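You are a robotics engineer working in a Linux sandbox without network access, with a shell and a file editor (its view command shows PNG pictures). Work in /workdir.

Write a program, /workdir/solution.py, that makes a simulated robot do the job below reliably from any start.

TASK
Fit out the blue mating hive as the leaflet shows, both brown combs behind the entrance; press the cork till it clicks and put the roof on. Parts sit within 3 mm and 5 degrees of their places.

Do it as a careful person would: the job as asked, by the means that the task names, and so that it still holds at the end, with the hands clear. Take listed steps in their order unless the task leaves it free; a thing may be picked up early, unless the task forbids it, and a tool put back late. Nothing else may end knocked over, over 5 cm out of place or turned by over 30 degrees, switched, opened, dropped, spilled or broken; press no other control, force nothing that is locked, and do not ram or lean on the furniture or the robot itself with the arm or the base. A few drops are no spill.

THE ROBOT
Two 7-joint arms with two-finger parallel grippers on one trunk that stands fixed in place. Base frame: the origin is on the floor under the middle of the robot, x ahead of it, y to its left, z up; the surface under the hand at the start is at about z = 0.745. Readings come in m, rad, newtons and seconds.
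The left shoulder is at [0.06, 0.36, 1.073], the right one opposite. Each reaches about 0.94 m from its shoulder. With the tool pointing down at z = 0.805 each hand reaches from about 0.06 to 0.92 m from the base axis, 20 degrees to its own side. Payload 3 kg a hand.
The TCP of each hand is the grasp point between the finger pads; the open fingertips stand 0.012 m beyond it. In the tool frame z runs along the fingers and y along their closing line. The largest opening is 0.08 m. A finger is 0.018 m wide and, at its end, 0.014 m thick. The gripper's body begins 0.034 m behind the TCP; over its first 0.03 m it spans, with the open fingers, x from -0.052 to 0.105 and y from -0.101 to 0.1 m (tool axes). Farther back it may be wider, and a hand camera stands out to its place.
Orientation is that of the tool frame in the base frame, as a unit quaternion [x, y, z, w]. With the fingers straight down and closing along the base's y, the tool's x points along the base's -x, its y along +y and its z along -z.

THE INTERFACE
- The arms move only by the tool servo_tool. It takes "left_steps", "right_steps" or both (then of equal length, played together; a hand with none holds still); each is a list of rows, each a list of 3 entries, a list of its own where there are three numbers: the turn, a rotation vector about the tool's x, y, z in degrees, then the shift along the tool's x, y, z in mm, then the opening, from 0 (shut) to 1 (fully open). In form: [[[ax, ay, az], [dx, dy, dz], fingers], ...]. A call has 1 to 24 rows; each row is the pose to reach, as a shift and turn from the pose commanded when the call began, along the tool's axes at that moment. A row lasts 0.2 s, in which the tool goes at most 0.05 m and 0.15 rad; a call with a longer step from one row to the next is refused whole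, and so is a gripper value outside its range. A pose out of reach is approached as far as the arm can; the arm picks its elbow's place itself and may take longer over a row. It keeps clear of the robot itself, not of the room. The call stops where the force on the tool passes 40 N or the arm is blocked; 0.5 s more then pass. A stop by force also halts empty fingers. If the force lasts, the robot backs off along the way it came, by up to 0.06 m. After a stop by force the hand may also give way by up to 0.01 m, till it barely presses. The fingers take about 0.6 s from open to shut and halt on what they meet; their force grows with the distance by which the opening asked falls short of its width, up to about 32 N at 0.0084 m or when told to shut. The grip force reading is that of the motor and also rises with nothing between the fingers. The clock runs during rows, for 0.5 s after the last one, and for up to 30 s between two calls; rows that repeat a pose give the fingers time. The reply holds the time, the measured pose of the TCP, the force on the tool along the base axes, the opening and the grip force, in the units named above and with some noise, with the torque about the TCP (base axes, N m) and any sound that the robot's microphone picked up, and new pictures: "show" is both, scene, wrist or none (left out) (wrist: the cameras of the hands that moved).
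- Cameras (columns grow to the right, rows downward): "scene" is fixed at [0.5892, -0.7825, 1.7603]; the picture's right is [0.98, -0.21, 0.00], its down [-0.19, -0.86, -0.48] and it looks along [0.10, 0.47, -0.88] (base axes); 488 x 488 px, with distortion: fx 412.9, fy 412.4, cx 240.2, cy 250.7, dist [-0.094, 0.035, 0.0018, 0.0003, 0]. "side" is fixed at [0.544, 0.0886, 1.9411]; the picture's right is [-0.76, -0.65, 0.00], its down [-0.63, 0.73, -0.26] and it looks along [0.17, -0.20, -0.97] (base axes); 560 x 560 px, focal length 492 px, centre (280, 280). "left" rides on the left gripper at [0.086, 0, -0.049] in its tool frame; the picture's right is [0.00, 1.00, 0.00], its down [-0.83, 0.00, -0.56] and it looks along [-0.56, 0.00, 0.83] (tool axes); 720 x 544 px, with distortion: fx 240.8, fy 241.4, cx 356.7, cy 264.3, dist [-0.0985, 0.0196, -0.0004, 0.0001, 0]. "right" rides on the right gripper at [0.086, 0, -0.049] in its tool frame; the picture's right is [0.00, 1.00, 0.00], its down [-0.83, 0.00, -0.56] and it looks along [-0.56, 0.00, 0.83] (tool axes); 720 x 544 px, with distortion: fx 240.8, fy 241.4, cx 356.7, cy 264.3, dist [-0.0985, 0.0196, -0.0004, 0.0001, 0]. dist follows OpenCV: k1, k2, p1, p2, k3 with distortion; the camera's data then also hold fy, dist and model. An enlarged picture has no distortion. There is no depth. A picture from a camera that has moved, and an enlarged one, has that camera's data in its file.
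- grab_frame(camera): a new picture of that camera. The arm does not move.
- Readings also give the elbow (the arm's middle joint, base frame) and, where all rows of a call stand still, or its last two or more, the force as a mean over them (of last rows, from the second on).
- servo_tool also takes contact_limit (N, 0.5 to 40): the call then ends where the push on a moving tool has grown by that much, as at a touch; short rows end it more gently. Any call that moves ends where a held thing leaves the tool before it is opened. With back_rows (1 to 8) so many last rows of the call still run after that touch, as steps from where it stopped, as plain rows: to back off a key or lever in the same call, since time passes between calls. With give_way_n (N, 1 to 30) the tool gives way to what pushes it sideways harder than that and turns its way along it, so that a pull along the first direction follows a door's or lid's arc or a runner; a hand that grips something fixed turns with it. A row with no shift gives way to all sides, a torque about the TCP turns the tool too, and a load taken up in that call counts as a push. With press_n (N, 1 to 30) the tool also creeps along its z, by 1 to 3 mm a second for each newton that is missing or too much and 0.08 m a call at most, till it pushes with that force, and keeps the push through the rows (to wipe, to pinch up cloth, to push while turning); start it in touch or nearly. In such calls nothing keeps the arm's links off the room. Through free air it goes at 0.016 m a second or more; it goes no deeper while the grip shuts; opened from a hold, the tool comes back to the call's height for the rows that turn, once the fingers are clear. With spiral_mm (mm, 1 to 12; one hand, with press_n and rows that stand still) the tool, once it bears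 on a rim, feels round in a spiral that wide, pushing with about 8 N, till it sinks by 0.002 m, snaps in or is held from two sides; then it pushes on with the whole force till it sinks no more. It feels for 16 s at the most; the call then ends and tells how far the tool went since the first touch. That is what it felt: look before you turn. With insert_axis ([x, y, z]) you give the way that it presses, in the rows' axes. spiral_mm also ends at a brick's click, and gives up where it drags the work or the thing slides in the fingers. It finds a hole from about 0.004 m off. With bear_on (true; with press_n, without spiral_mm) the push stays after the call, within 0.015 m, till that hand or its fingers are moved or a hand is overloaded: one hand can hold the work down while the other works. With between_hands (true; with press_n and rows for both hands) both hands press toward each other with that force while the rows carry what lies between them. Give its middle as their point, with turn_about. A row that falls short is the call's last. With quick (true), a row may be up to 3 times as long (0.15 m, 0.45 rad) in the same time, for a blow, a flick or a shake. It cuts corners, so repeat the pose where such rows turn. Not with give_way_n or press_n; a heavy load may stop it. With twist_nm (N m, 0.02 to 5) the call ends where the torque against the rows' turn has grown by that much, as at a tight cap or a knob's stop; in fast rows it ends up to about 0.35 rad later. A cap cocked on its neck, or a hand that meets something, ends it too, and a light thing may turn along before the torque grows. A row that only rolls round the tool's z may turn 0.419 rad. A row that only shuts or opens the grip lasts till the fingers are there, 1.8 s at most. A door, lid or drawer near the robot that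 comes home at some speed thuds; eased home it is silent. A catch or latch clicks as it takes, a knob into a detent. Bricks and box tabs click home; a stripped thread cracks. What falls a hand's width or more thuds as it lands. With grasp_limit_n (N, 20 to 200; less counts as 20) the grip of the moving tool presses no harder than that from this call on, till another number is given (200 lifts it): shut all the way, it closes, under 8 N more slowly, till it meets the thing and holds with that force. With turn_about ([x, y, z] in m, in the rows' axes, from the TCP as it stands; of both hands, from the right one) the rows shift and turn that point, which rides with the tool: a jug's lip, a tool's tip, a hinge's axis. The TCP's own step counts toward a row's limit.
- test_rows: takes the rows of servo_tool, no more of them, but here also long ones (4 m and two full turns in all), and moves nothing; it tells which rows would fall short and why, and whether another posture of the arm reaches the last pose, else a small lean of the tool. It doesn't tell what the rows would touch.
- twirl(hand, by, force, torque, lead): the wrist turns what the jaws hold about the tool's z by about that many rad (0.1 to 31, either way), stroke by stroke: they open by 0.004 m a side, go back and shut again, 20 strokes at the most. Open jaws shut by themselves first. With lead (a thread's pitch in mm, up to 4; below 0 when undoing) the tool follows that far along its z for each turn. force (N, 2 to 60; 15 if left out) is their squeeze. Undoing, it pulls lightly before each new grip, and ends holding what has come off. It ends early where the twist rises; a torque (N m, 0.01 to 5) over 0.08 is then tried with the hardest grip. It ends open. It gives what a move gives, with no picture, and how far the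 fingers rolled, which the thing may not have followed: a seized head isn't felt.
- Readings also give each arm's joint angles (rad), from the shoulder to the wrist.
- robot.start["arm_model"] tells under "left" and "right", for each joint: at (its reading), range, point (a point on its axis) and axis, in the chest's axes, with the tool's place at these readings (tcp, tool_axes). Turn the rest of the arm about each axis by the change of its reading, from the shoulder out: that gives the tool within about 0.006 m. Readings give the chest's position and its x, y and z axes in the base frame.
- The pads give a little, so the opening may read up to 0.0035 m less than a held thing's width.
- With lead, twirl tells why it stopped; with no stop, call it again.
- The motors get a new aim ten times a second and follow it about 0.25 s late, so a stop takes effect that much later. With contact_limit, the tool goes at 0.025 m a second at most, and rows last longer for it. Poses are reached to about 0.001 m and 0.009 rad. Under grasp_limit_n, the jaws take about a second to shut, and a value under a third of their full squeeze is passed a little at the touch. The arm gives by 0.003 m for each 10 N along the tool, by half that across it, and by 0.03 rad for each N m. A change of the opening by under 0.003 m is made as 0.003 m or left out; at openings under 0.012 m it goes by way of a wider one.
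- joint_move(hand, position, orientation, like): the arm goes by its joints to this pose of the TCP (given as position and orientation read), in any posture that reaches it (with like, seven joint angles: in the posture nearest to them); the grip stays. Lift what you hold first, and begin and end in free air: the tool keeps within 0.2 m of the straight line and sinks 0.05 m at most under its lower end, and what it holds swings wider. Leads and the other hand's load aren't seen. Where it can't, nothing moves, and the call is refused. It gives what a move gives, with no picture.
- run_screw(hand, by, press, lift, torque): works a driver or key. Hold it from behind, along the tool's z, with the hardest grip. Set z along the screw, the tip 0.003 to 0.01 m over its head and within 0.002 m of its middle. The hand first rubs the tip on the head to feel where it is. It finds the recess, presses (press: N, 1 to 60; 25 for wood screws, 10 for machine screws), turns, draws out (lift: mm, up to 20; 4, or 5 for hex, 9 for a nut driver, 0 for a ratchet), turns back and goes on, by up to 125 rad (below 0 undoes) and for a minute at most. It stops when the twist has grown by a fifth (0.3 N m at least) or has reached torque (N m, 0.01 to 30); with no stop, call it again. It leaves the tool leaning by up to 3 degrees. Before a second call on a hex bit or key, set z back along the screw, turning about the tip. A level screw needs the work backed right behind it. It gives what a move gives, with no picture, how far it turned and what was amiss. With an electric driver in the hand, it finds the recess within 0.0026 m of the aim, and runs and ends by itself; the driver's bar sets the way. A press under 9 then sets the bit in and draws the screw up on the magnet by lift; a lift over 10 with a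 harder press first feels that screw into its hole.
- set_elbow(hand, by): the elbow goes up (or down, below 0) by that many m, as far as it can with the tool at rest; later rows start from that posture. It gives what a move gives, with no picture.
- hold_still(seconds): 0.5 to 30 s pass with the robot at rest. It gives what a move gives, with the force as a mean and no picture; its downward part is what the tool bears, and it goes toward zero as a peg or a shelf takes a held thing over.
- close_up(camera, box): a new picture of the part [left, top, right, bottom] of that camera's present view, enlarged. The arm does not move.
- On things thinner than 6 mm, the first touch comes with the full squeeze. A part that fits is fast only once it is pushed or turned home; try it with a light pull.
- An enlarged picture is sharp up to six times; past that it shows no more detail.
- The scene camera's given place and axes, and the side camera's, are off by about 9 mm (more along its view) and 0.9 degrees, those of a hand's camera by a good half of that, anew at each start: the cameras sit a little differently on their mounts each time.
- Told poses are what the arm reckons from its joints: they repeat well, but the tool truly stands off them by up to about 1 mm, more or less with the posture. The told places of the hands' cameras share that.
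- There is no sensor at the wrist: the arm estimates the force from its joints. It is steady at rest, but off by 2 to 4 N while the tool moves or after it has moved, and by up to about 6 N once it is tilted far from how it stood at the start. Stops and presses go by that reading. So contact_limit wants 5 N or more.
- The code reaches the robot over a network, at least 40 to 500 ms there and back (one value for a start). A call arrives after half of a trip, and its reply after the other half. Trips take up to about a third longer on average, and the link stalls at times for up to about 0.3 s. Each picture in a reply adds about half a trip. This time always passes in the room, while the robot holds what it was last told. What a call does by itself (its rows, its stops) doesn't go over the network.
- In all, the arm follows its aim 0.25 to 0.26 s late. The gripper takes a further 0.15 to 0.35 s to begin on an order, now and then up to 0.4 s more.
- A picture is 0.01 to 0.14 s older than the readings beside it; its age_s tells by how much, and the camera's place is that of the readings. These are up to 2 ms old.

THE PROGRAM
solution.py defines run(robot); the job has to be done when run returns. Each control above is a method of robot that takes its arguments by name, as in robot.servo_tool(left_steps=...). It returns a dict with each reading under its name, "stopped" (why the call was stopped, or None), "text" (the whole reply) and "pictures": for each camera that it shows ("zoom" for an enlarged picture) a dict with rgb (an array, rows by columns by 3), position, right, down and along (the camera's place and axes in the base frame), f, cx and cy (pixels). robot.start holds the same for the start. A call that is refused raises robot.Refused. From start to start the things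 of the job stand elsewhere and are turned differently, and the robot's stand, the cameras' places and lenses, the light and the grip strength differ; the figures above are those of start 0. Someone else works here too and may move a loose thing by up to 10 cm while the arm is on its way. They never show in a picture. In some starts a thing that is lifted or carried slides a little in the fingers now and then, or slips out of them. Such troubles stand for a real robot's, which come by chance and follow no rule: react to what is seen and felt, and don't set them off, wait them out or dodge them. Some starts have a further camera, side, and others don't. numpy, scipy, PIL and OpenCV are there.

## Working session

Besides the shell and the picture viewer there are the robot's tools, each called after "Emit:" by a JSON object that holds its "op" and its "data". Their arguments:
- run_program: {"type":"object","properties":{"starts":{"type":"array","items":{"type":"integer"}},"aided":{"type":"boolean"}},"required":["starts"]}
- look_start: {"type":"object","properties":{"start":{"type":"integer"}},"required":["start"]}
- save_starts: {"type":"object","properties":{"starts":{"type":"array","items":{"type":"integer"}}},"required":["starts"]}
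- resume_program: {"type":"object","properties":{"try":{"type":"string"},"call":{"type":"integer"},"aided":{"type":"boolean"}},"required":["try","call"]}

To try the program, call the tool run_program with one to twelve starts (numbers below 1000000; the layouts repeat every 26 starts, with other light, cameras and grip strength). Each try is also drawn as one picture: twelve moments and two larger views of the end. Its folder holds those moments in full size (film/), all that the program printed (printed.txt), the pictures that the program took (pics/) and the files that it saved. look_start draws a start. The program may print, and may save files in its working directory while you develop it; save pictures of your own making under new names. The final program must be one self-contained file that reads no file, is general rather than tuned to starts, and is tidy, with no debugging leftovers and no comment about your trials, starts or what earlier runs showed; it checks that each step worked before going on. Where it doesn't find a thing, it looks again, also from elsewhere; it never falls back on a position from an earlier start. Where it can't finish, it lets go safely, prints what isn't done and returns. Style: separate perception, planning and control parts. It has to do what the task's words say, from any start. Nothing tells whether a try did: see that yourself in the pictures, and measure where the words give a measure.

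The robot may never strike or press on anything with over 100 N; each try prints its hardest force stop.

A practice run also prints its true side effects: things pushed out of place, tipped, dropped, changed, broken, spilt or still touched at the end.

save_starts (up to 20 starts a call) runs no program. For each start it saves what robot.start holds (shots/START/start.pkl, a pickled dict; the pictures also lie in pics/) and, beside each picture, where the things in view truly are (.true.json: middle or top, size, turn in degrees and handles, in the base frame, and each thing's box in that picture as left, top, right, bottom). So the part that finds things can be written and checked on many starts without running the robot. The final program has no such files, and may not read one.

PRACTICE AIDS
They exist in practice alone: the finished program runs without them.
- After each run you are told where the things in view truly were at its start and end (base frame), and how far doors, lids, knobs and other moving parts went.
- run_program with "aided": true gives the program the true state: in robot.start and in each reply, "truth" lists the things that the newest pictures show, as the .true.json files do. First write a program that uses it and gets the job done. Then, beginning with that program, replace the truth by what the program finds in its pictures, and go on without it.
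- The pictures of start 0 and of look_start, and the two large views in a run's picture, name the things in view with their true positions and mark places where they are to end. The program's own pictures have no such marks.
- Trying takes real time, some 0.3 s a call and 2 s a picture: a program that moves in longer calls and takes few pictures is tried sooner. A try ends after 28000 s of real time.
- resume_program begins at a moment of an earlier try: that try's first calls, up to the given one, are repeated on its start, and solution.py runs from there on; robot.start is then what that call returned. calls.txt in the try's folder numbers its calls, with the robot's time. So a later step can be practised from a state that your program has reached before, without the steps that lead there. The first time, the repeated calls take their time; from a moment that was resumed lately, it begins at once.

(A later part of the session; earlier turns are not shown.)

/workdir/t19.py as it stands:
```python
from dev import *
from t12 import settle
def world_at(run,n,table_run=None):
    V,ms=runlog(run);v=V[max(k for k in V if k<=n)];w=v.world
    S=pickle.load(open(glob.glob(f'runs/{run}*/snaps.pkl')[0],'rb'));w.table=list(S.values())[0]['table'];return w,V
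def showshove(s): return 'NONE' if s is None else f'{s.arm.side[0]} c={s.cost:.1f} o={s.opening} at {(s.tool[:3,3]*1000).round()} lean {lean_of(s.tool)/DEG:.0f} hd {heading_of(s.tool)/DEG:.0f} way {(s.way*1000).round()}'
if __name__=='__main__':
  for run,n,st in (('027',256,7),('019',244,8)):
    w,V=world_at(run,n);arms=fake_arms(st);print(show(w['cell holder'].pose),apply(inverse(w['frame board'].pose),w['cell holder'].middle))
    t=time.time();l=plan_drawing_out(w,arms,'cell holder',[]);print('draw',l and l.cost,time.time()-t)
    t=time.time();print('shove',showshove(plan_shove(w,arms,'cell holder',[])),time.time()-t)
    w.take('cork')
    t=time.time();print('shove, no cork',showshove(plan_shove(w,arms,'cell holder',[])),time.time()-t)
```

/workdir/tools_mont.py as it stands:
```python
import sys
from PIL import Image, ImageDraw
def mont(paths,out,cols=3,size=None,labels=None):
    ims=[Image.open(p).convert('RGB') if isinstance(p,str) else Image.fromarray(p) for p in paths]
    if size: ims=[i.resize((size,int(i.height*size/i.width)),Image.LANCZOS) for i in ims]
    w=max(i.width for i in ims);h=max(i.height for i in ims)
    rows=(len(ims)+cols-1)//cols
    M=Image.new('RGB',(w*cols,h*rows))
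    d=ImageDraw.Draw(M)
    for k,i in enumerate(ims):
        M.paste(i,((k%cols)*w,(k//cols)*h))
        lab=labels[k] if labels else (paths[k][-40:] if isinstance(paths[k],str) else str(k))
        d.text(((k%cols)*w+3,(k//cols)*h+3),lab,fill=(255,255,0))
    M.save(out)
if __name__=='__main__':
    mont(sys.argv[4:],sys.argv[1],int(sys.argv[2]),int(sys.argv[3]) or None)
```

```bash
cd /workdir && cat t28.py; echo ------; cat t29.py; echo ------; cat t42.py; echo -----; cat dev.py
```

```text
"""gate: offline chain with a quasi-static fall"""
from t19 import *
COG=np.array([0,-3.6,32.2])*MM
def fall(w,n):
    b=w[n];T=b.pose;P=b.solid.points-COG;u=T[2,:3].copy();u0=u.copy();h=lambda u:-(P@u.T).min(0)
    rng=np.random.default_rng(0)
    for _ in range(400):
        c=unit(u+0.012*unit(rng.normal(size=(200,3))));k=h(c).argmin()
        if h(c[k])<h(u): u=c[k]
    R=align(T[:3,:3]@u,EZ)@T[:3,:3];c=apply(T,COG)
    level=float(Relief(w.without(n)).under(c))
    w.put(n,set_down(b.solid,pose(R,c)@shift(*-COG),level));return f'up {u0.round(2)}->{u.round(2)}'
def chain(w,arms,n='gate',verbose=True):
    pl=LEAFLET[n];out=[];failed=[];t=time.time()
    for rep in range(8):
        P=Planner(w,arms,n,pl);l=P.from_table([])
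        if l is None:
            if not np.isfinite(P.endings.min()): out.append('NO ENDING');break
            l=plan_drawing_out(w,arms,n,failed);c=l.cost if l else np.inf
            if c>4 and KINDS[n].solid.radius>.045 and (d:=plan_drag(w,arms,n)): out.append(f'drag({c:.1f}|{(d[2]*1000).round()})');w.put(n,moved(w[n].pose,d[2]));fall(w,n);continue
            if c>4 and (s:=plan_shove(w,arms,n,[])): out.append(f'shove({c:.1f})');w.put(n,moved(w[n].pose,s.way*(1-.004/norm(s.way))));fall(w,n);continue
            if c>4 and (cl:=plan_clearing(w,arms,n,[])): out.append(f'clear({cl[0]},{c:.1f})');w.take(cl[0]);continue
            if l is None: out.append('STUCK');break
            failed.append(l.grasp);a=l.arm;a.held=body_of(n,inverse(l.grasp.hold));a.grasp=l.grasp;a.tool=l.start@l.grasp.hold;l0=lean_of(a.tool);w.take(n)
            tool=plan_setting_down(Planner(w,arms,n,pl),a);w.put(n,tool@a.held.pose);a.held=None
            out.append(f'DRAW c={c:.1f} w={l.grasp.width/MM:.0f} lean {l0/DEG:.0f}>{lean_of(tool)/DEG:.0f} {(w[n].middle[:2]*1000).round()} {fall(w,n)}');continue
        out.append(f'{l.arm.side[0]} c={l.cost:.0f} w={l.grasp.width/MM:.0f} lean {lean_of(l.start@l.grasp.hold)/DEG:.0f}>{lean_of(w.goal(l.where)@l.grasp.hold)/DEG:.0f} {l.where.base}')
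        if l.where.base==pl.base:break
        w.put(n,w.goal(l.where))
        if l.where.base: w.bases[n]=l.where.base
        else: w.bases.pop(n,None);out[-1]+=f' {(w[n].middle[:2]*1000).round()} '+fall(w,n)
    else: out.append('LOOP')
    print(*out,f'{time.time()-t:.0f}s',sep='\n    ',flush=True)
if __name__=='__main__':
    for a in sys.argv[1:]:
        run,n,st=a.split(',');w,V=world_at(run,int(n));print(a,end='');chain(w,fake_arms(int(st)))
------
"""synthetic: the gate lying at random near its stand, in the logged worlds"""
from t28 import *
CASES=[('032_start2',2),('032_start8',8),('026_start7',7),('026_start0',0),('018',9)]
K=KINDS['gate']
for seed in eval(sys.argv[1]):
    run,st=CASES[seed%len(CASES)];S=pickle.load(open(glob.glob(f'runs/{run}*/snaps.pkl')[0],'rb'))['gate']
    w=World();w.bodies={n:body_of(n,T) for n,T in S['poses'].items()};w.bases=dict(S['bases']);w.bases.pop('gate',None)
    if 'table' in S: w.table=S['table']
    else: w.mark_table()
    rng=np.random.default_rng(seed);B=w['frame board'].pose;home=w.goal(STANDS[K][0])[:3,3]
    while True:
        a,r=rng.uniform(0,2*np.pi),rng.uniform(30,80)*MM;up=[(0,.91,.41),(0,-1,0),(.82,.57,0),(-.82,.57,0),(0,.91,.41)][rng.integers(5)]
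        T=pose(rot(EZ,rng.uniform(0,7))@align(up,EZ),home+rot(EZ,a)@EX*r)@shift(*-K.solid.centre)
        p=apply(inverse(B),apply(T,K.solid.centre));T=set_down(K.solid,T,TABLE+(BOARD if (abs(p[:2])<(.14,.135)).all() else 0)+.0001)
        if clearance(body_of('gate',T),w.without('gate'))>-.0003 and apply(T,K.solid.centre)[0]>.555: break
    w.put('gate',T);print(seed,st,up,(w['gate'].middle*1000).round(),f'{yaw_of(T)/DEG:.0f}',end=' ');chain(w,fake_arms(st))
------
from t28 import *
K=KINDS['gate'];n='gate'
def gw(run):
    S=pickle.load(open(glob.glob(f'runs/{run}*/snaps.pkl')[0],'rb'))['gate']
    w=World();w.bodies={n:body_of(n,T) for n,T in S['poses'].items()};w.bases=dict(S['bases']);w.bases.pop('gate',None)
    if 'table' in S: w.table=S['table']
    else: w.mark_table()
    return w
def gs(g): return f'w{g.width/MM:.0f} {(g.hold[:3,3]/MM).round().astype(int).tolist()} ap {g.hold[:3,2].round(2)}'
if __name__=='__main__':
  for run,st in [('032_start2',2),('032_start8',8),('026_start7',7),('026_start0',0),('018',9)]:
    w=gw(run);arms=fake_arms(st);P=Planner(w,arms,n,LEAFLET[n]);t=time.time()
    print(run,'hive',show(w['hive'].pose),'board',show(w['frame board'].pose),len(P.grasps))
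    ang=lambda g:int(round(np.arctan2(g.hold[1,2],-g.hold[2,2])/DEG))
    def summ(c): 
        c=c.min(0);d={}
        for g,x in zip(P.grasps,c):
            if np.isfinite(x): d.setdefault((round(g.width/MM),abs(round(g.hold[0,1]))),set()).add(ang(g))
        return {k:sorted(v) for k,v in d.items()}
    print('  endings',summ(P.endings))
    for where in w.stands(n): print('  stand put',summ(P.costs(P.putting(where,P.grasps))),'onward',P.onward(w.goal(where)).round(1))
    R=P.routes;print('  routes',time.time()-t)
    for up in K.rests:
        r=[(round(float(c),1),(wh.seat[:2,3]*1000).round().tolist()) for wh,c in R if not wh.base and wh.seat[2,:3]@up>.99];print('    ',up.round(2),len(r),sum(np.isfinite(x[0]) for x in r),r[:3])
    tk=np.min([tk for wh,tk in P.takings if not wh.base and wh.seat[2,:3]@-EY>.99],axis=0);print('  take from back',summ(tk))
-----
"""development helpers: load the source parts, draw overlays, fit shape parameters"""
import glob,json,os,pickle,sys,time
from PIL import Image, ImageDraw
from tools_mont import mont
for _f in sorted(glob.glob('/workdir/src/*.py')): exec(compile(open(_f).read(),_f,'exec'))
from base import load
np.set_printoptions(suppress=True,linewidth=170,precision=3)
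TOLD=pose(np.array([[0,1,0],[-0.8275,0,-0.5614],[-0.5614,0,0.8275]]).T,(0.08635,0,-0.0484))
def picview(path,mount,opening=0.08):
    v=View(load(path),mount)
    v.tool=v.told@inverse(TOLD)
    if opening is not None: v.robot_parts=[Body('gripper',gripper_solid(opening),v.tool)]
    return v
def draw(view,bodies,others=(),scale=1,edges=True,crop=False):
    im=cv2.resize(view.rgb,None,fx=scale,fy=scale,interpolation=cv2.INTER_CUBIC).copy();allp=[]
    for b in bodies:
        s=outline(b,view,[o for o in list(bodies)+list(others) if o is not b and o.name!=b.name],1500)
        if not len(s.local): continue
        px=view.project(apply(b.pose,s.local));allp.append(px)
        off,w=find_edges(view,px,s,3)
        for p,o,ww in zip(px,off,w):
            c=(0,255,0) if abs(o)<1.3 and ww>0.3 else (255,0,255)
            cv2.circle(im,tuple(int(round(a*16)) for a in (p*scale-0.5)),12,c,-1,cv2.LINE_AA,4)
    if crop and allp:
        a=np.vstack(allp)*scale;lo=np.maximum(a.min(0)-20,0).astype(int);hi=(a.max(0)+20).astype(int);im=im[lo[1]:hi[1],lo[0]:hi[0]]
    return im
def show(T): return f'{(T[:3,3]*1000).round(1)} yaw {yaw_of(T)/DEG:.2f} tilt {tilt_of(T)/DEG:.2f}'
def showm(m): return f'{(m.error[:3]*1000).round(2)} {(m.error[3:]/DEG).round(3)}'
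NAMES={'hive':'mating hive body','frame board':'frame board','roof board':'hive roof board','feeder':'hive feeder','fondant':'bee fondant','excluder':'queen excluder','gate':'entrance gate','inner cover':'inner cover','cell holder':'queen cell holder','cork':'feed hole cork','roof':'hive roof','brown':'brown comb frame','yellow':'yellow foundation frame'}
from tools_truth import truth
EXTRA={(1,'roof board'):(.773,.157,-73),(1,'frame board'):(.73,-.545,-90),(2,'roof board'):(.805,.155,-82),(4,'roof board'):(.772,.133,-85),(8,'roof board'):(.85,.27,-90),(8,'frame board'):(.78,-.445,-90),(9,'roof board'):(.791,.234,-87),(9,'frame board'):(.735,-.433,-87),(10,'frame board'):(.78,-.445,-90),(3,'frame board'):(.735,-.499,-91),(4,'frame board'):(.73,-.545,-90)}
def true_of(s,name):
    r=[t for t in truth(s) if t['name']==NAMES[name if name in NAMES else name.split()[0]]]
    if not r: x,y,a=EXTRA[s,name];r=[dict(centre=[x,y,.79 if name=='frame board' else .751],yaw=a,tilt=0)]
    return r
def miss(s,name,T):
    m=apply(T,KINDS[name].solid.centre);t=min(true_of(s,name),key=lambda t:norm(m-t['centre']))
    per=360/KINDS[name].spins;dy=(np.arctan2(T[1,0],T[0,0])/DEG-t['yaw']+per/2)%per-per/2
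    return (m-t['centre'])*1000,dy,tilt_of(T)/DEG-t['tilt']
def sm(s,name,T):
    d,y,t=miss(s,name,T);return f'({d[0]:.1f},{d[1]:.1f},{d[2]:.1f}|{y:.0f},{t:.0f})'
def survey_log(s):
    log=pickle.load(open(glob.glob(f'runs/00[89]_start{s}/log.pkl')[0],'rb'));ms={h:Mount((4*MM,4*MM,8*MM),.6*DEG) for h in('left','right')};V=[]
    for l in log:
        v=View(l,ms[l['side']]);v.robot_parts=[Body('gripper',gripper_solid(.08),v.told@inverse(CAMERA_ON_TOOL))];V.append(v)
    return V,ms
SS=(0,1,2,3,4,5,7,8,9,10)
def calibrated(s,cache={}):
    V,ms=survey_log(s);f=f'v/cal{s}.pkl'
    if not os.path.exists(f):
        t=true_of(s,'hive')[0];res={}
        for side,idx in(('right',(2,3,4)),('left',(7,8,9))):
            e=Estimate(body_of('hive',upright(*t['centre'][:2],TABLE,t['yaw']*DEG)@at_mm(0,12.5,0)),doubt(15,.05,.02,5))
            for _ in range(3): fit([e],[V[i] for i in idx],(),(12,8,5,3,2,1.2,.7,.6),[ms[side]],200)
            res[side]=ms[side].error
        pickle.dump((res,e.body.pose),open(f,'wb'))
    res,T=pickle.load(open(f,'rb'))
    for k in ms: ms[k].error=res[k]
    return V,ms,body_of('hive',T)
def upright_truth(s,name):
    return [upright(*t['centre'],t['yaw']*DEG)@shift(*-KINDS[name].solid.centre) for t in true_of(s,name) if t['tilt']<5]
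def known(s):
    return {n:body_of(n,T) for n,T in pickle.load(open(f'v/w{s}.pkl','rb')).items()}

def at_mm(x,y,z): return shift(x*MM,y*MM,z*MM)
class FakeRobot:
    def __init__(s,n): s.start=pickle.load(open(f'shots/{n}/start.pkl','rb'))
def fake_arms(n):
    r=FakeRobot(n);return [Arm(r,h) for h in('left','right')]
def showleg(l):
    if l is None: return 'NONE'
    t=l.start@l.grasp.hold
    return f'{l.arm.side[0]} c={l.cost:.1f} w={l.grasp.width/MM:.0f} tcp={(l.grasp.hold[:3,3]/MM).round().astype(int).tolist()} lean={lean_of(t)/DEG:.0f} hd={heading_of(t)/DEG:.0f} -> {l.where.base}'
def why(arm,name,at,relief,drop):
    G=grasps_of(KINDS[name]);tw=twins_of(name,at);T=(tw[:,None]@np.array([g.hold for g in G])).reshape(-1,4,4);G=G*len(tw)
    idx=np.flatnonzero(lean_of(T)<MOST_LEAN);rows=[]
    if not len(idx):print('no lean');return
    hi=T[idx].copy();hi[:,2,3]=CARRY_LEVEL;ok=arm.chain.reaches(T[idx]);okh=arm.chain.reaches(hi)
    for i,a,b in zip(idx,ok,okh):
        g=G[i];f=relief.rise(T[i:i+1],finger_solid(round(g.opening/MM)).skin(3*MM),1)[0]+.5*MM;p=relief.rise(T[i:i+1],PALM.skin(11*MM),5)[0]+1.5*MM
        rows.append((max(f,p)+(not a)*.05+(not b)*.02,f'w{g.width/MM:.0f} tcp={(g.hold[:3,3]/MM).round().astype(int).tolist()} lean {lean_of(T[i])/DEG:.0f} hd {heading_of(T[i])/DEG:.0f} finger {f/MM:.1f} palm {p/MM:.1f} ik {a} {b}'))
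    print(name,arm.side,len(idx),'span %.3f'%arm.chain.span(at[:3,3]));[print('    ',r[1]) for r in sorted(rows)[:3]]
def runlog(run):
    L=pickle.load(open(glob.glob(f'runs/{run}*/log.pkl')[0],'rb'));out={}
    for l in L:
        l['rgb']=cv2.imdecode(l['rgb'],cv2.IMREAD_UNCHANGED);out[l['n']]=l
    last={l['side']:l['mount'] for l in L};ms={}
    for h in last: ms[h]=Mount((4*MM,4*MM,8*MM),.6*DEG);ms[h].error=last[h].copy()
    V={}
    for n,l in out.items():
        v=View(l,ms[l['side']]);v.tool=v.told@inverse(CAMERA_ON_TOOL);v.robot_parts=[Body('gripper',gripper_solid(l['width']),v.tool)];v.number=n
        v.world=World();v.world.bodies={k:body_of(k,T) for k,T in l['world'].items()};v.world.bases=dict(l['bases'])
        v.load=l['held'] and body_of(l['held'][0],v.tool@l['held'][1]);v.side=l['side'];v.arm_tool=v.tool
        if l.get('other'):
            t,wd,h=l['other'];v.robot_parts.append(Body('gripper',gripper_solid(wd),t))
            if h: v.load=body_of(h[0],t@h[1]);v.arm_tool=t
        if v.load: v.robot_parts.append(v.load)
        v.truth=l.get('truth');V[n]=v
    return V,ms
def fit_shape(build,params,items,mounts=(),free=None,reaches=(2,1.5,1,0.7,0.5,0.5),sd=2):
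    """items: list of (Estimate, views, others); all share the solid build(**params)"""
    free=free or list(params);p0=dict(params);params=dict(params)
    for reach_mm in reaches:
        solid=build(**params);D=[]
        for k in free:
            q=dict(params);q[k]+=0.01;D.append((build(**q).points-solid.points)/0.01)
        D=np.array(D);n=len(free);size=n+6*len(items)+6*len(mounts);M=[];E=solid.points[solid.edge_ends];ab=E[:,1]-E[:,0]
        for i,(e,views,others) in enumerate(items):
            e.body.solid=solid
            for v in views:
                s=outline(e.body,v,others,600)
                if not len(s.local):continue
                reach=max(2.5,reach_mm*MM/v.pixel_size(e.body.middle));px=v.project(apply(e.body.pose,s.local))
                off,w=find_edges(v,px,s,reach)
                t=np.clip(((s.local[:,None]-E[:,0])*ab).sum(2)/(ab**2).sum(1),0,1);k=np.linalg.norm(E[:,0]+t[...,None]*ab-s.local[:,None],axis=2).argmin(1)
                sh=t[np.arange(len(k)),k];en=solid.edge_ends[k]
                dl=D[:,en[:,0]]*(1-sh)[None,:,None]+D[:,en[:,1]]*sh[None,:,None]
                M.append((i,v,s,px+off[:,None]*s.normal,w,reach,dl))
        for it in range(5):
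            N=np.zeros((size,size));g=np.zeros(size)
            for i,v,s,t,w,reach,dl in M:
                b=items[i][0].body;r,jb,jm=edge_equations(v,items[i][0],s,t);J=np.zeros((len(r),size))
                J[:,:n]=np.einsum('pnk,nk->np',dl,jb[:,:3]@b.pose[:3,:3]);J[:,n+6*i:n+6*i+6]=jb
                if v.mount in mounts: a=n+6*len(items)+6*list(mounts).index(v.mount);J[:,a:a+6]=jm
                sc=max(0.4*reach,1);W=w*s.worth/(1+(r/sc)**2)**2/(2*sc)**2;N+=J.T@(J*W[:,None]);g+=J.T@(r*W)
            N[:n,:n]+=np.eye(n)/sd**2;g[:n]+=np.array([params[k]-p0[k] for k in free])/sd**2
            for i,(e,_,_) in enumerate(items):
                bl=slice(n+6*i,n+6*i+6);ax=np.kron(np.eye(2),e.axes);S=ax@np.diag(e.doubt**-2.)@ax.T
                off=np.r_[e.body.middle-apply(e.expected,e.body.solid.centre),rotvec(e.body.pose[:3,:3]@e.expected[:3,:3].T)]
                N[bl,bl]+=S;g[bl]+=S@off
            for i,m in enumerate(mounts):
                bl=slice(n+6*len(items)+6*i,n+6*len(items)+6*i+6);N[bl,bl]+=np.diag(m.doubt**-2.);g[bl]+=m.error/m.doubt**2
            st=-np.linalg.solve(N,g)
            for k,d in zip(free,st):params[k]+=d
            for m in M: m[2].local=m[2].local+np.einsum('pnk,p->nk',m[6],st[:n])
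            for (e,_,_),c in zip(items,st[n:].reshape(-1,6)):
                mid=e.body.middle;e.body.pose=pose(rot(c[3:]),mid+c[:3])@shift(*-mid)@e.body.pose
            for m,c in zip(mounts,st[n+6*len(items):].reshape(-1,6)):m.error=m.error+c
    sds=np.sqrt(np.diag(np.linalg.inv(N)))
    print(', '.join(f'{k}={params[k]:.2f}({s:.2f})' for k,s in zip(free,sds)))
    for e,_,_ in items: e.body.solid=build(**params)
    return params
def level(T,z): return upright(T[0,3],T[1,3],z,yaw_of(T))
```

```bash
cd /workdir && cat src/j_skills.py; cat src/g1_room.py
```

```text
# ======================================================================================
# Control, part 3: picking, inserting, pressing and dragging
# ======================================================================================

HIVE_TOP = TABLE + KINDS["hive"].solid.high[2]
SIDESTEPS = np.array([(0, 0, 0), (0, 0, 0), (0.8, 0.8, 0), (-0.8, -0.8, 0), (0.8, -0.8, 0), (-0.8, 0.8, 0)]) * MM
PUSHES = (20, 30)   # N


class Hands:
    def __init__(self, scout):
        self.scout, self.mover, self.world = scout, scout.mover, scout.world

    def grip(self, arm, name, start, grasp):
        """Shut the jaws on a thing; start is the twin of its pose that the grasp refers to."""
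        world = self.world
        hold = inverse(world[name].pose) @ start @ grasp.hold
        arm.opening = grasp.opening
        self.mover.travel(arm, start @ grasp.hold @ shift(z=-grasp.standoff))
        self.scout.sight(arm, name)
        world.unsure.add(name)
        self.mover.lower(arm, arm.aim_for(world[name].pose @ hold) @ shift(z=-grasp.standoff))
        self.scout.sight(arm, name)
        tool = arm.aim_for(world[name].pose @ hold)
        self.mover.grope(arm, [tool @ shift(z=-grasp.standoff), tool], 3.5 * MM)
        arm.set_fingers(0, grasp_limit_n=min(KINDS[name].squeeze, grasp.squeeze))
        arm.held, arm.grasp = body_of(name, inverse(grasp.hold)), grasp
        if not arm.holding:
            self.let_go(arm)
            raise Setback(f"the jaws missed the {name}")
        world.unsure.discard(name)

    def let_go(self, arm):
        arm.held = None
        arm.set_fingers(max(arm.grasp.opening, arm.width + 4 * MM))
        back = arm.aim @ shift(z=-STANDOFF)
        arm.move(creep(arm.aim, back, 8 * MM) + line(back, self.mover.over(arm, moved(back, EZ * 45 * MM))))

    def pick(self, name, leg):
        arm = leg.arm
        self.grip(arm, name, leg.start, leg.grasp)
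        self.world.take(name)
        loose = moved(arm.aim, EZ * 20 * MM)
        arm.move(creep(arm.aim, loose, 5 * MM) + line(loose, self.mover.over(arm, loose)))

    def slide(self, name, leg):
        """Take a thing by its wall and slide it over the table to the leg's place."""
        arm, world = leg.arm, self.world
        self.grip(arm, name, leg.start, leg.grasp)
        hold = inverse(world[name].pose) @ arm.aim
        try:
            arm.feel([at @ hold for at in creep(world[name].pose, leg.where.seat, 5 * MM)], 20)
        finally:
            world.put(name, arm.tool @ inverse(hold))
            world.unsure.add(name)
            self.let_go(arm)

    def draw_out(self, name, leg):
        """Take a part out of a tight spot and set it down in the open."""
        arm = leg.arm
        self.grip(arm, name, leg.start, leg.grasp)
        self.world.take(name)
        arm.feel(creep(arm.aim, arm.aim @ shift(z=-leg.grasp.standoff), 4 * MM), 12)
        if not arm.holding:
            raise Setback(f"the {name} slipped from the fingers")
        self.put_aside(arm)

    def put_aside(self, arm):
        """Set the part in the hand down on a roomy spot of the table."""
        name = arm.held.name
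        tool = plan_setting_down(Planner(self.world, self.mover.arms, name, LEAFLET[name]), arm)
        self.mover.travel(arm, tool)
        arm.feel(creep(arm.aim, tool, 4 * MM))
        self.world.put(name, arm.load.pose)
        self.world.unsure.add(name)
        self.let_go(arm)

    def tool_for(self, arm, where, height):
        """The tool's pose that has the part this far above its seat."""
        return moved(self.world.goal(where) @ inverse(arm.held.pose), EZ * height)

    def line_up(self, arm, where, height):
        """Bring the part to this height above its seat, and measure there how the two stand."""
        goal = self.tool_for(arm, where, height)
        if where.base:
            goal = moved(goal, self.world[where.base].pose[:3, :3] @ where.wide)
        if distance(goal, arm.aim) > 0.2 * MM:
            self.mover.lower(arm, goal)
        self.scout.take_aim(arm, where)

    def release_height(self, arm, where):
        """How far above the seat the fingers have room to open."""
        relief = Relief(self.world.without())
        rise = float(relief.gripper_rise(self.tool_for(arm, where, 0)[None], arm.grasp.opening, 1)[0])
        if rise > where.drop + 3 * MM:
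            raise Setback(f"the {arm.held.name} has shifted in the fingers")
        return rise + 1 * MM if rise > 1 * MM else max(rise, 0.4 * MM)

    def deliver(self, leg):
        """Carry the part in the hand to the leg's place, put it in and let go."""
        arm, where, name = leg.arm, leg.where, leg.arm.held.name
        self.mover.travel(arm, self.tool_for(arm, where, where.entry + 20 * MM))
        clear = HIVE_TOP + 12 * MM - body_of(name, self.world.goal(where)).corners[:, 2].min()
        if clear > where.entry + 25 * MM:
            self.line_up(arm, where, clear)
        for sidestep in SIDESTEPS:
            self.line_up(arm, where, max(where.entry, self.release_height(arm, where)) + 6 * MM)
            if self.insert(arm, where, sidestep):
                self.world.put(name, self.world.goal(where))
                self.let_go(arm)
                return
        if where.base:
            self.world.unsure.add(self.world.root(where.base))
        raise Setback(f"the {name} did not go in")

    def insert(self, arm, where, sidestep):
        """One straight way down to the seat; tells whether the part got there or fell, and draws it back if not."""
        rise = self.release_height(arm, where)
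        heights = np.unique(np.maximum([where.entry + 4 * MM, where.entry - 6 * MM, rise + 4 * MM, rise], rise))[::-1]
        stops = [moved(arm.aim_for(self.tool_for(arm, where, height)), sidestep) for height in heights]
        arm.move(creep(arm.aim, stops[0], 2 * MM) + stops[:1])
        rows = []
        for start, end in zip(stops, stops[1:]):
            rows += creep(start, end, 1.5 * MM if start is stops[0] or end is stops[-1] else 5 * MM)
        arm.feel(rows)
        if not arm.holding or arm.tool[2, 3] - stops[-1][2, 3] < (2.5 if where.base else 8) * MM:
            return True
        arm.move(creep(arm.aim, at_least(arm.aim, stops[0][2, 3] + 2 * MM), 4 * MM))
        return False

    def touch(self, arm, tool, name):
        """Set the shut fingertips on a thing, as at this pose; tells whether they met it."""
        arm.opening, hold = 0, inverse(self.world[name].pose) @ tool
        self.mover.travel(arm, tool)
        self.scout.sight(arm, self.world.root(name))
        tool = pose(tool[:3, :3], (self.world[name].pose @ hold)[:3, 3])
        self.mover.lower(arm, moved(tool, EZ * 6 * MM))
        return arm.feel(creep(arm.aim, moved(tool, -EZ * 11 * MM), 1.2 * MM), 6)

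    def press(self, name):
        """Press a part down into its seat with the shut fingertips."""
        body = self.world[name]
        top = np.r_[body.middle[:2], body.corners[:, 2].max()]
        arm, tool = fingertip_pose(self.mover.arms, Relief(self.world.without()), top)
        if self.touch(arm, tool, name):
            for force in PUSHES:
                if not arm.clicked:
                    arm.bear_down([arm.aim] * 6, force)
            if not arm.clicked:
                arm.feel(creep(arm.aim, moved(arm.aim, -EZ * 6 * MM), 0.4 * MM), 8)
            arm.ease_off()
        self.mover.rise(arm)

    def stroke(self, arm, tool, name, way, force):
        """Draw a thing along this way with the shut fingertips pressed on its top, as at this pose."""
        if self.touch(arm, tool, name):
            self.world.unsure.add(name)
            for share in (0, 0.5, 0.5) if norm(way) > 20 * MM else (0, 1):
                rows = creep(arm.aim, moved(arm.aim, share * way), min(norm(way) / 5, 3 * MM))
                arm.bear_down(rows + rows[-1:] * 2, force)
            self.world.put(name, moved(self.world[name].pose, way))
            arm.ease_off()
        self.mover.rise(arm)

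    def drag(self, name):
        """Draw a thing to a handier place; tells whether a hand can get at it to do so."""
        plan = plan_drag(self.world, self.mover.arms, name)
        if plan:
            arm, tool, way = plan
            self.stroke(arm, tool, name, way, 8)
            self.world.unsure.add(name)
        return plan is not None

    def shove(self, name, shove):
        """Push a thing along the table with the side of the fingers."""
        arm, start = shove.arm, shove.tool @ shift(z=-DRAW)
        arm.opening = shove.opening
        self.mover.travel(arm, start)
        self.scout.sight(arm, name)
        self.world.unsure.add(name)
        self.mover.lower(arm, arm.aim_for(start))
        self.mover.grope(arm, [arm.aim_for(shove.tool)], 3.5 * MM)
        arm.feel(creep(arm.aim, moved(arm.aim, shove.way), 3 * MM))
        self.world.put(name, moved(self.world[name].pose, (arm.tool - shove.tool)[:3, 3] * (1, 1, 0)))
        free = moved(arm.aim, -3 * MM * unit(shove.way))
        arm.move([free] + creep(free, free @ shift(z=-DRAW), 8 * MM))
        self.mover.rise(arm)

    def centre(self, name):
        """Slide a part toward the middle of its seat."""
        spot, way = plan_centring(self.world, name)
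        arm, tool = fingertip_pose(self.mover.arms, Relief(self.world.without()), spot + way / 2)
        self.stroke(arm, moved(tool, -way / 2), name, way, 5)
        self.scout.check_seat(arm, name, LEAFLET[name])
# ======================================================================================
# Planning, part 2: room to move and places to look from
# ======================================================================================

EASY_SPAN = 0.775       # up to this far from its shoulder, a hand can point straight down


class Relief:
    """The height of what stands on the table, on a millimetre grid."""
    CORNER, SIZE = np.array([0.3, -1.0]), np.array([900, 1800])

    def __init__(self, bodies):
        self.heights, self.widened, self.rooms = np.full(self.SIZE, TABLE, np.float32), {}, {}
        for body in bodies:
            for piece in body.solid.pieces:
                self.add(piece, body.pose)

    def cells(self, points):
        return np.clip(np.rint((points[..., :2] - self.CORNER) / MM).astype(int), 0, self.SIZE - 1)

    def add(self, piece, at):
        cells = self.cells(apply(at, piece.points))
        window = tuple(slice(low, high + 1) for low, high in zip(cells.min(0), cells.max(0)))
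        grid = np.stack(np.mgrid[window], axis=-1) * MM + self.CORNER
        normals = piece.normals @ at[:3, :3].T
        under = normals[:, 2] < -1e-6
        levels = ((piece.offsets + normals @ at[:3, 3] - grid @ normals[:, :2].T)
                  / np.where(under, normals[:, 2], np.maximum(normals[:, 2], 1e-6)))
        top, bottom = levels[..., ~under].min(2), levels[..., under].max(2)
        self.heights[window] = np.maximum(self.heights[window], np.where(top >= bottom, top, 0))

    def under(self, points, margin_mm=0, sign=1):
        """The greatest height (times the sign) within a margin of each point."""
        if (margin_mm, sign) not in self.widened:
            shape = cv2.MORPH_ELLIPSE if margin_mm < 10 else cv2.MORPH_RECT
            kernel = cv2.getStructuringElement(shape, (2 * margin_mm + 1,) * 2)
            self.widened[margin_mm, sign] = cv2.dilate(sign * self.heights, kernel)
        cells = self.cells(points)
        return self.widened[margin_mm, sign][cells[..., 0], cells[..., 1]]

    def rise(self, frames, points, margin_mm):
        """How far each frame has to go up for its points to be clear."""
        placed = apply_all(frames, points)
        return (self.under(placed, margin_mm) - placed[..., 2]).max(1)

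    def gripper_rise(self, tools, opening, margin_mm):
        fingers = self.rise(tools, finger_solid(round(opening / MM)).skin(3 * MM), margin_mm)
        return np.maximum(fingers, self.rise(tools, PALM.skin(11 * MM), margin_mm + 4) + 1 * MM) + margin_mm * MM / 2

    def hides(self, eyes, target):
        """From which of these points the target can't be seen."""
        sight = target + np.linspace(0.06, 1, 40)[:, None, None] * (eyes - target)
        return (self.under(sight) > sight[..., 2]).any(0)

    def room(self, points, height):
        """How far each point lies from anything that is higher than this."""
        if height not in self.rooms:
            clear = (self.heights <= TABLE + height).astype(np.uint8)
            self.rooms[height] = cv2.distanceTransform(clear, cv2.DIST_L2, 5) * MM
        cells = self.cells(points)
        return self.rooms[height][cells[..., 0], cells[..., 1]]

    def crowding(self, points):
        """How much of the table around each point is taken up by things that stand higher than the boards."""
        taken = np.argwhere(self.heights[::4, ::4] > TABLE + 2 * BOARD) * 4 * MM + self.CORNER
        spread = np.linalg.norm(points[..., None, :2] - taken, axis=-1) / (45 * MM)
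        return np.exp(-spread ** 2 / 2).sum(-1) * (4 / 45) ** 2 / (2 * np.pi)


def poses_at(turn, spots):
    poses = np.tile(turn, (len(spots), 1, 1))
    poses[:, :3, 3] += spots
    return poses


def remoteness(arms, points):
    """A cost for points that grows toward the end of these arms' reach."""
    return sum(ramp(arm.chain.span(points), 0.68, 0.88) for arm in arms)


def awkwardness(relief, arm, points):
    """A cost for places to take a thing from."""
    return (3 * ramp(relief.room(points, 2 * BOARD), 0.12, 0) + 12 * relief.crowding(points)
            + 2 * remoteness([arm], points) + 40 * np.maximum(arm.chain.span(points) - EASY_SPAN + 0.02, 0))


def scattered(spots, costs, count=4):
    """The indices of the best spots that lie well apart."""
    for _ in range(count):
        if np.isfinite(costs).any():
            yield costs.argmin()
            costs = np.where(np.linalg.norm(spots - spots[costs.argmin()], axis=1) < 70 * MM, np.inf, costs)


def level_poses(world, relief, arms, solid, turn):
    """Poses of a thing, turned like this, on some of the roomiest level spots; with the cost of each spot."""
    spots = world.table_spots()
    spots[:, 2] = relief.under(spots)
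    spots = spots[spots[:, 2] < TABLE + BOARD + 2 * MM]
    costs = (2 * remoteness(arms, spots) + 3 * ramp(relief.room(spots, 2 * BOARD), 0.14, 0)
             + 2 * ramp(world.overhang(spots), -0.06, 0))
    poses = poses_at(set_down(solid, pose(turn) @ shift(*-solid.centre), 0), spots)
    footprints = apply_all(poses, solid.skin(solid.radius / 5))
    level = ((relief.under(footprints, 12).max(1) < spots[:, 2] + 1.5 * MM)
             & (-relief.under(footprints, 12, -1).max(1) > spots[:, 2] - 1.5 * MM))
    return [(poses[k], costs[k]) for k in scattered(spots, np.where(level, costs, np.inf))]


def safe_level(arm, tools, ceiling):
    """The height that the TCP has to keep for the gripper, turned like these, and its load to pass over everything."""
    points = [PALM.points, finger_solid(round(max(arm.width, arm.opening) / MM)).points]
    if arm.held:
        points.append(arm.held.corners)
    tools = np.array(tools)
    return ceiling + float((tools[:, 2, 3] - apply_all(tools, np.vstack(points))[..., 2].min(1)).max())


def at_least(tool, level):
    return moved(tool, EZ * max(level - tool[2, 3], 0))


def viewpoint(arm, target, heading, height, ceiling, relief=None):
    """A tool pose in reach from which the camera sees the target, as nearly as may be from that side and height."""
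    tools, costs = [], []
    for turn, ahead, aside, scale in itertools.product(np.arange(-180, 180, 20) * DEG, (0.4, 0.15, 0.7),
                                                       (0, -0.45, 0.45, -0.9, 0.9), (1, 1.4, 1.9)):
        eye = target + rot(EZ, heading + turn) @ np.array([-ahead, aside, 1]) * height * scale
        tools.append(tool_pose(eye, heading + turn) @ shift(*-CAMERA_ON_TOOL[:3, 3]))
        costs.append(abs(turn) * 1.5 + abs(ahead - 0.4) * 2 + abs(aside) * 1.5 + (scale - 1) * 2)
    tools, costs = np.array(tools), np.array(costs)
    tools[:, 2, 3] = np.maximum(tools[:, 2, 3], safe_level(arm, tools[:1], ceiling))
    if relief:
        costs += 3 * relief.hides(apply_all(tools, CAMERA_ON_TOOL[None, :3, 3])[:, 0], target)
    if arm.held:
        eye = CAMERA_ON_TOOL[:3, 3]
        sights = np.einsum("nij,ni->nj", tools[:, :3, :3], target - tools[:, :3, 3]) - eye
        costs += 5 * (cast(eye, unit(sights), [arm.held])[3] >= 0)
    costs += arm.chain.strain(tools) / 2 + np.where(tools[:, 0, 3] < 0.4, np.inf, 0)
    ranked = np.argsort(costs)[:min(np.isfinite(costs).sum(), 60)]
    return next(iter(tools[ranked[arm.chain.reaches(tools[ranked])]]), None) if len(ranked) else None


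def watches(tool, target):
    """Whether the camera has this point well in view from a distance."""
    seen = apply(inverse(tool @ CAMERA_ON_TOOL), target)
    return 0.33 < seen[2] < 0.6 and abs(seen[0]) < 0.5 * seen[2] and -0.6 * seen[2] < seen[1] < 0.1 * seen[2]


def watching_pose(arm, target, facing, ceiling):
    """A pose on the arm's own side from which it sees the target from low down, best along the facing line."""
    tools, costs = [], []
    for azimuth, way in itertools.product(np.arange(60, 131, 10) * DEG, (0.35, 0.42)):
        heading = np.copysign(azimuth, arm.chain.shoulder[1]) + np.pi
        sight = rot(EZ, heading) @ EX
        tool = tool_pose(np.r_[(target - way * sight)[:2], 0], heading, sight - EZ)
        tools.append(at_least(tool, safe_level(arm, [tool], ceiling + 50 * MM)))
        costs.append(abs(azimuth - 100 * DEG) + 5 * way - 2 * abs(sight @ facing))
    tools = np.array(tools)
    own_side = np.sign(arm.chain.shoulder[1]) * tools[:, 1, 3] > -0.15
    costs = np.where(arm.chain.reaches(tools) & own_side & (tools[:, 0, 3] > 0.45), costs, np.inf)
    return tools[costs.argmin()] if np.isfinite(costs.min()) else None


def in_the_way(other, start, goal):
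    """Whether an idle arm stands near, or on the wrong side of, the working hand's way."""
    way = np.linspace(start[:3, 3], goal[:3, 3], 12) - other.aim[:3, 3]
    side = np.sign(other.chain.shoulder[1])
    return np.linalg.norm(way[:, :2], axis=1).min() < 0.26 or (side * way[:, 1]).max() > -0.15


def parking_pose(arm):
    return tool_pose(arm.chain.shoulder + (0.56, np.copysign(0.26, arm.chain.shoulder[1]), 0.04), 0)
```

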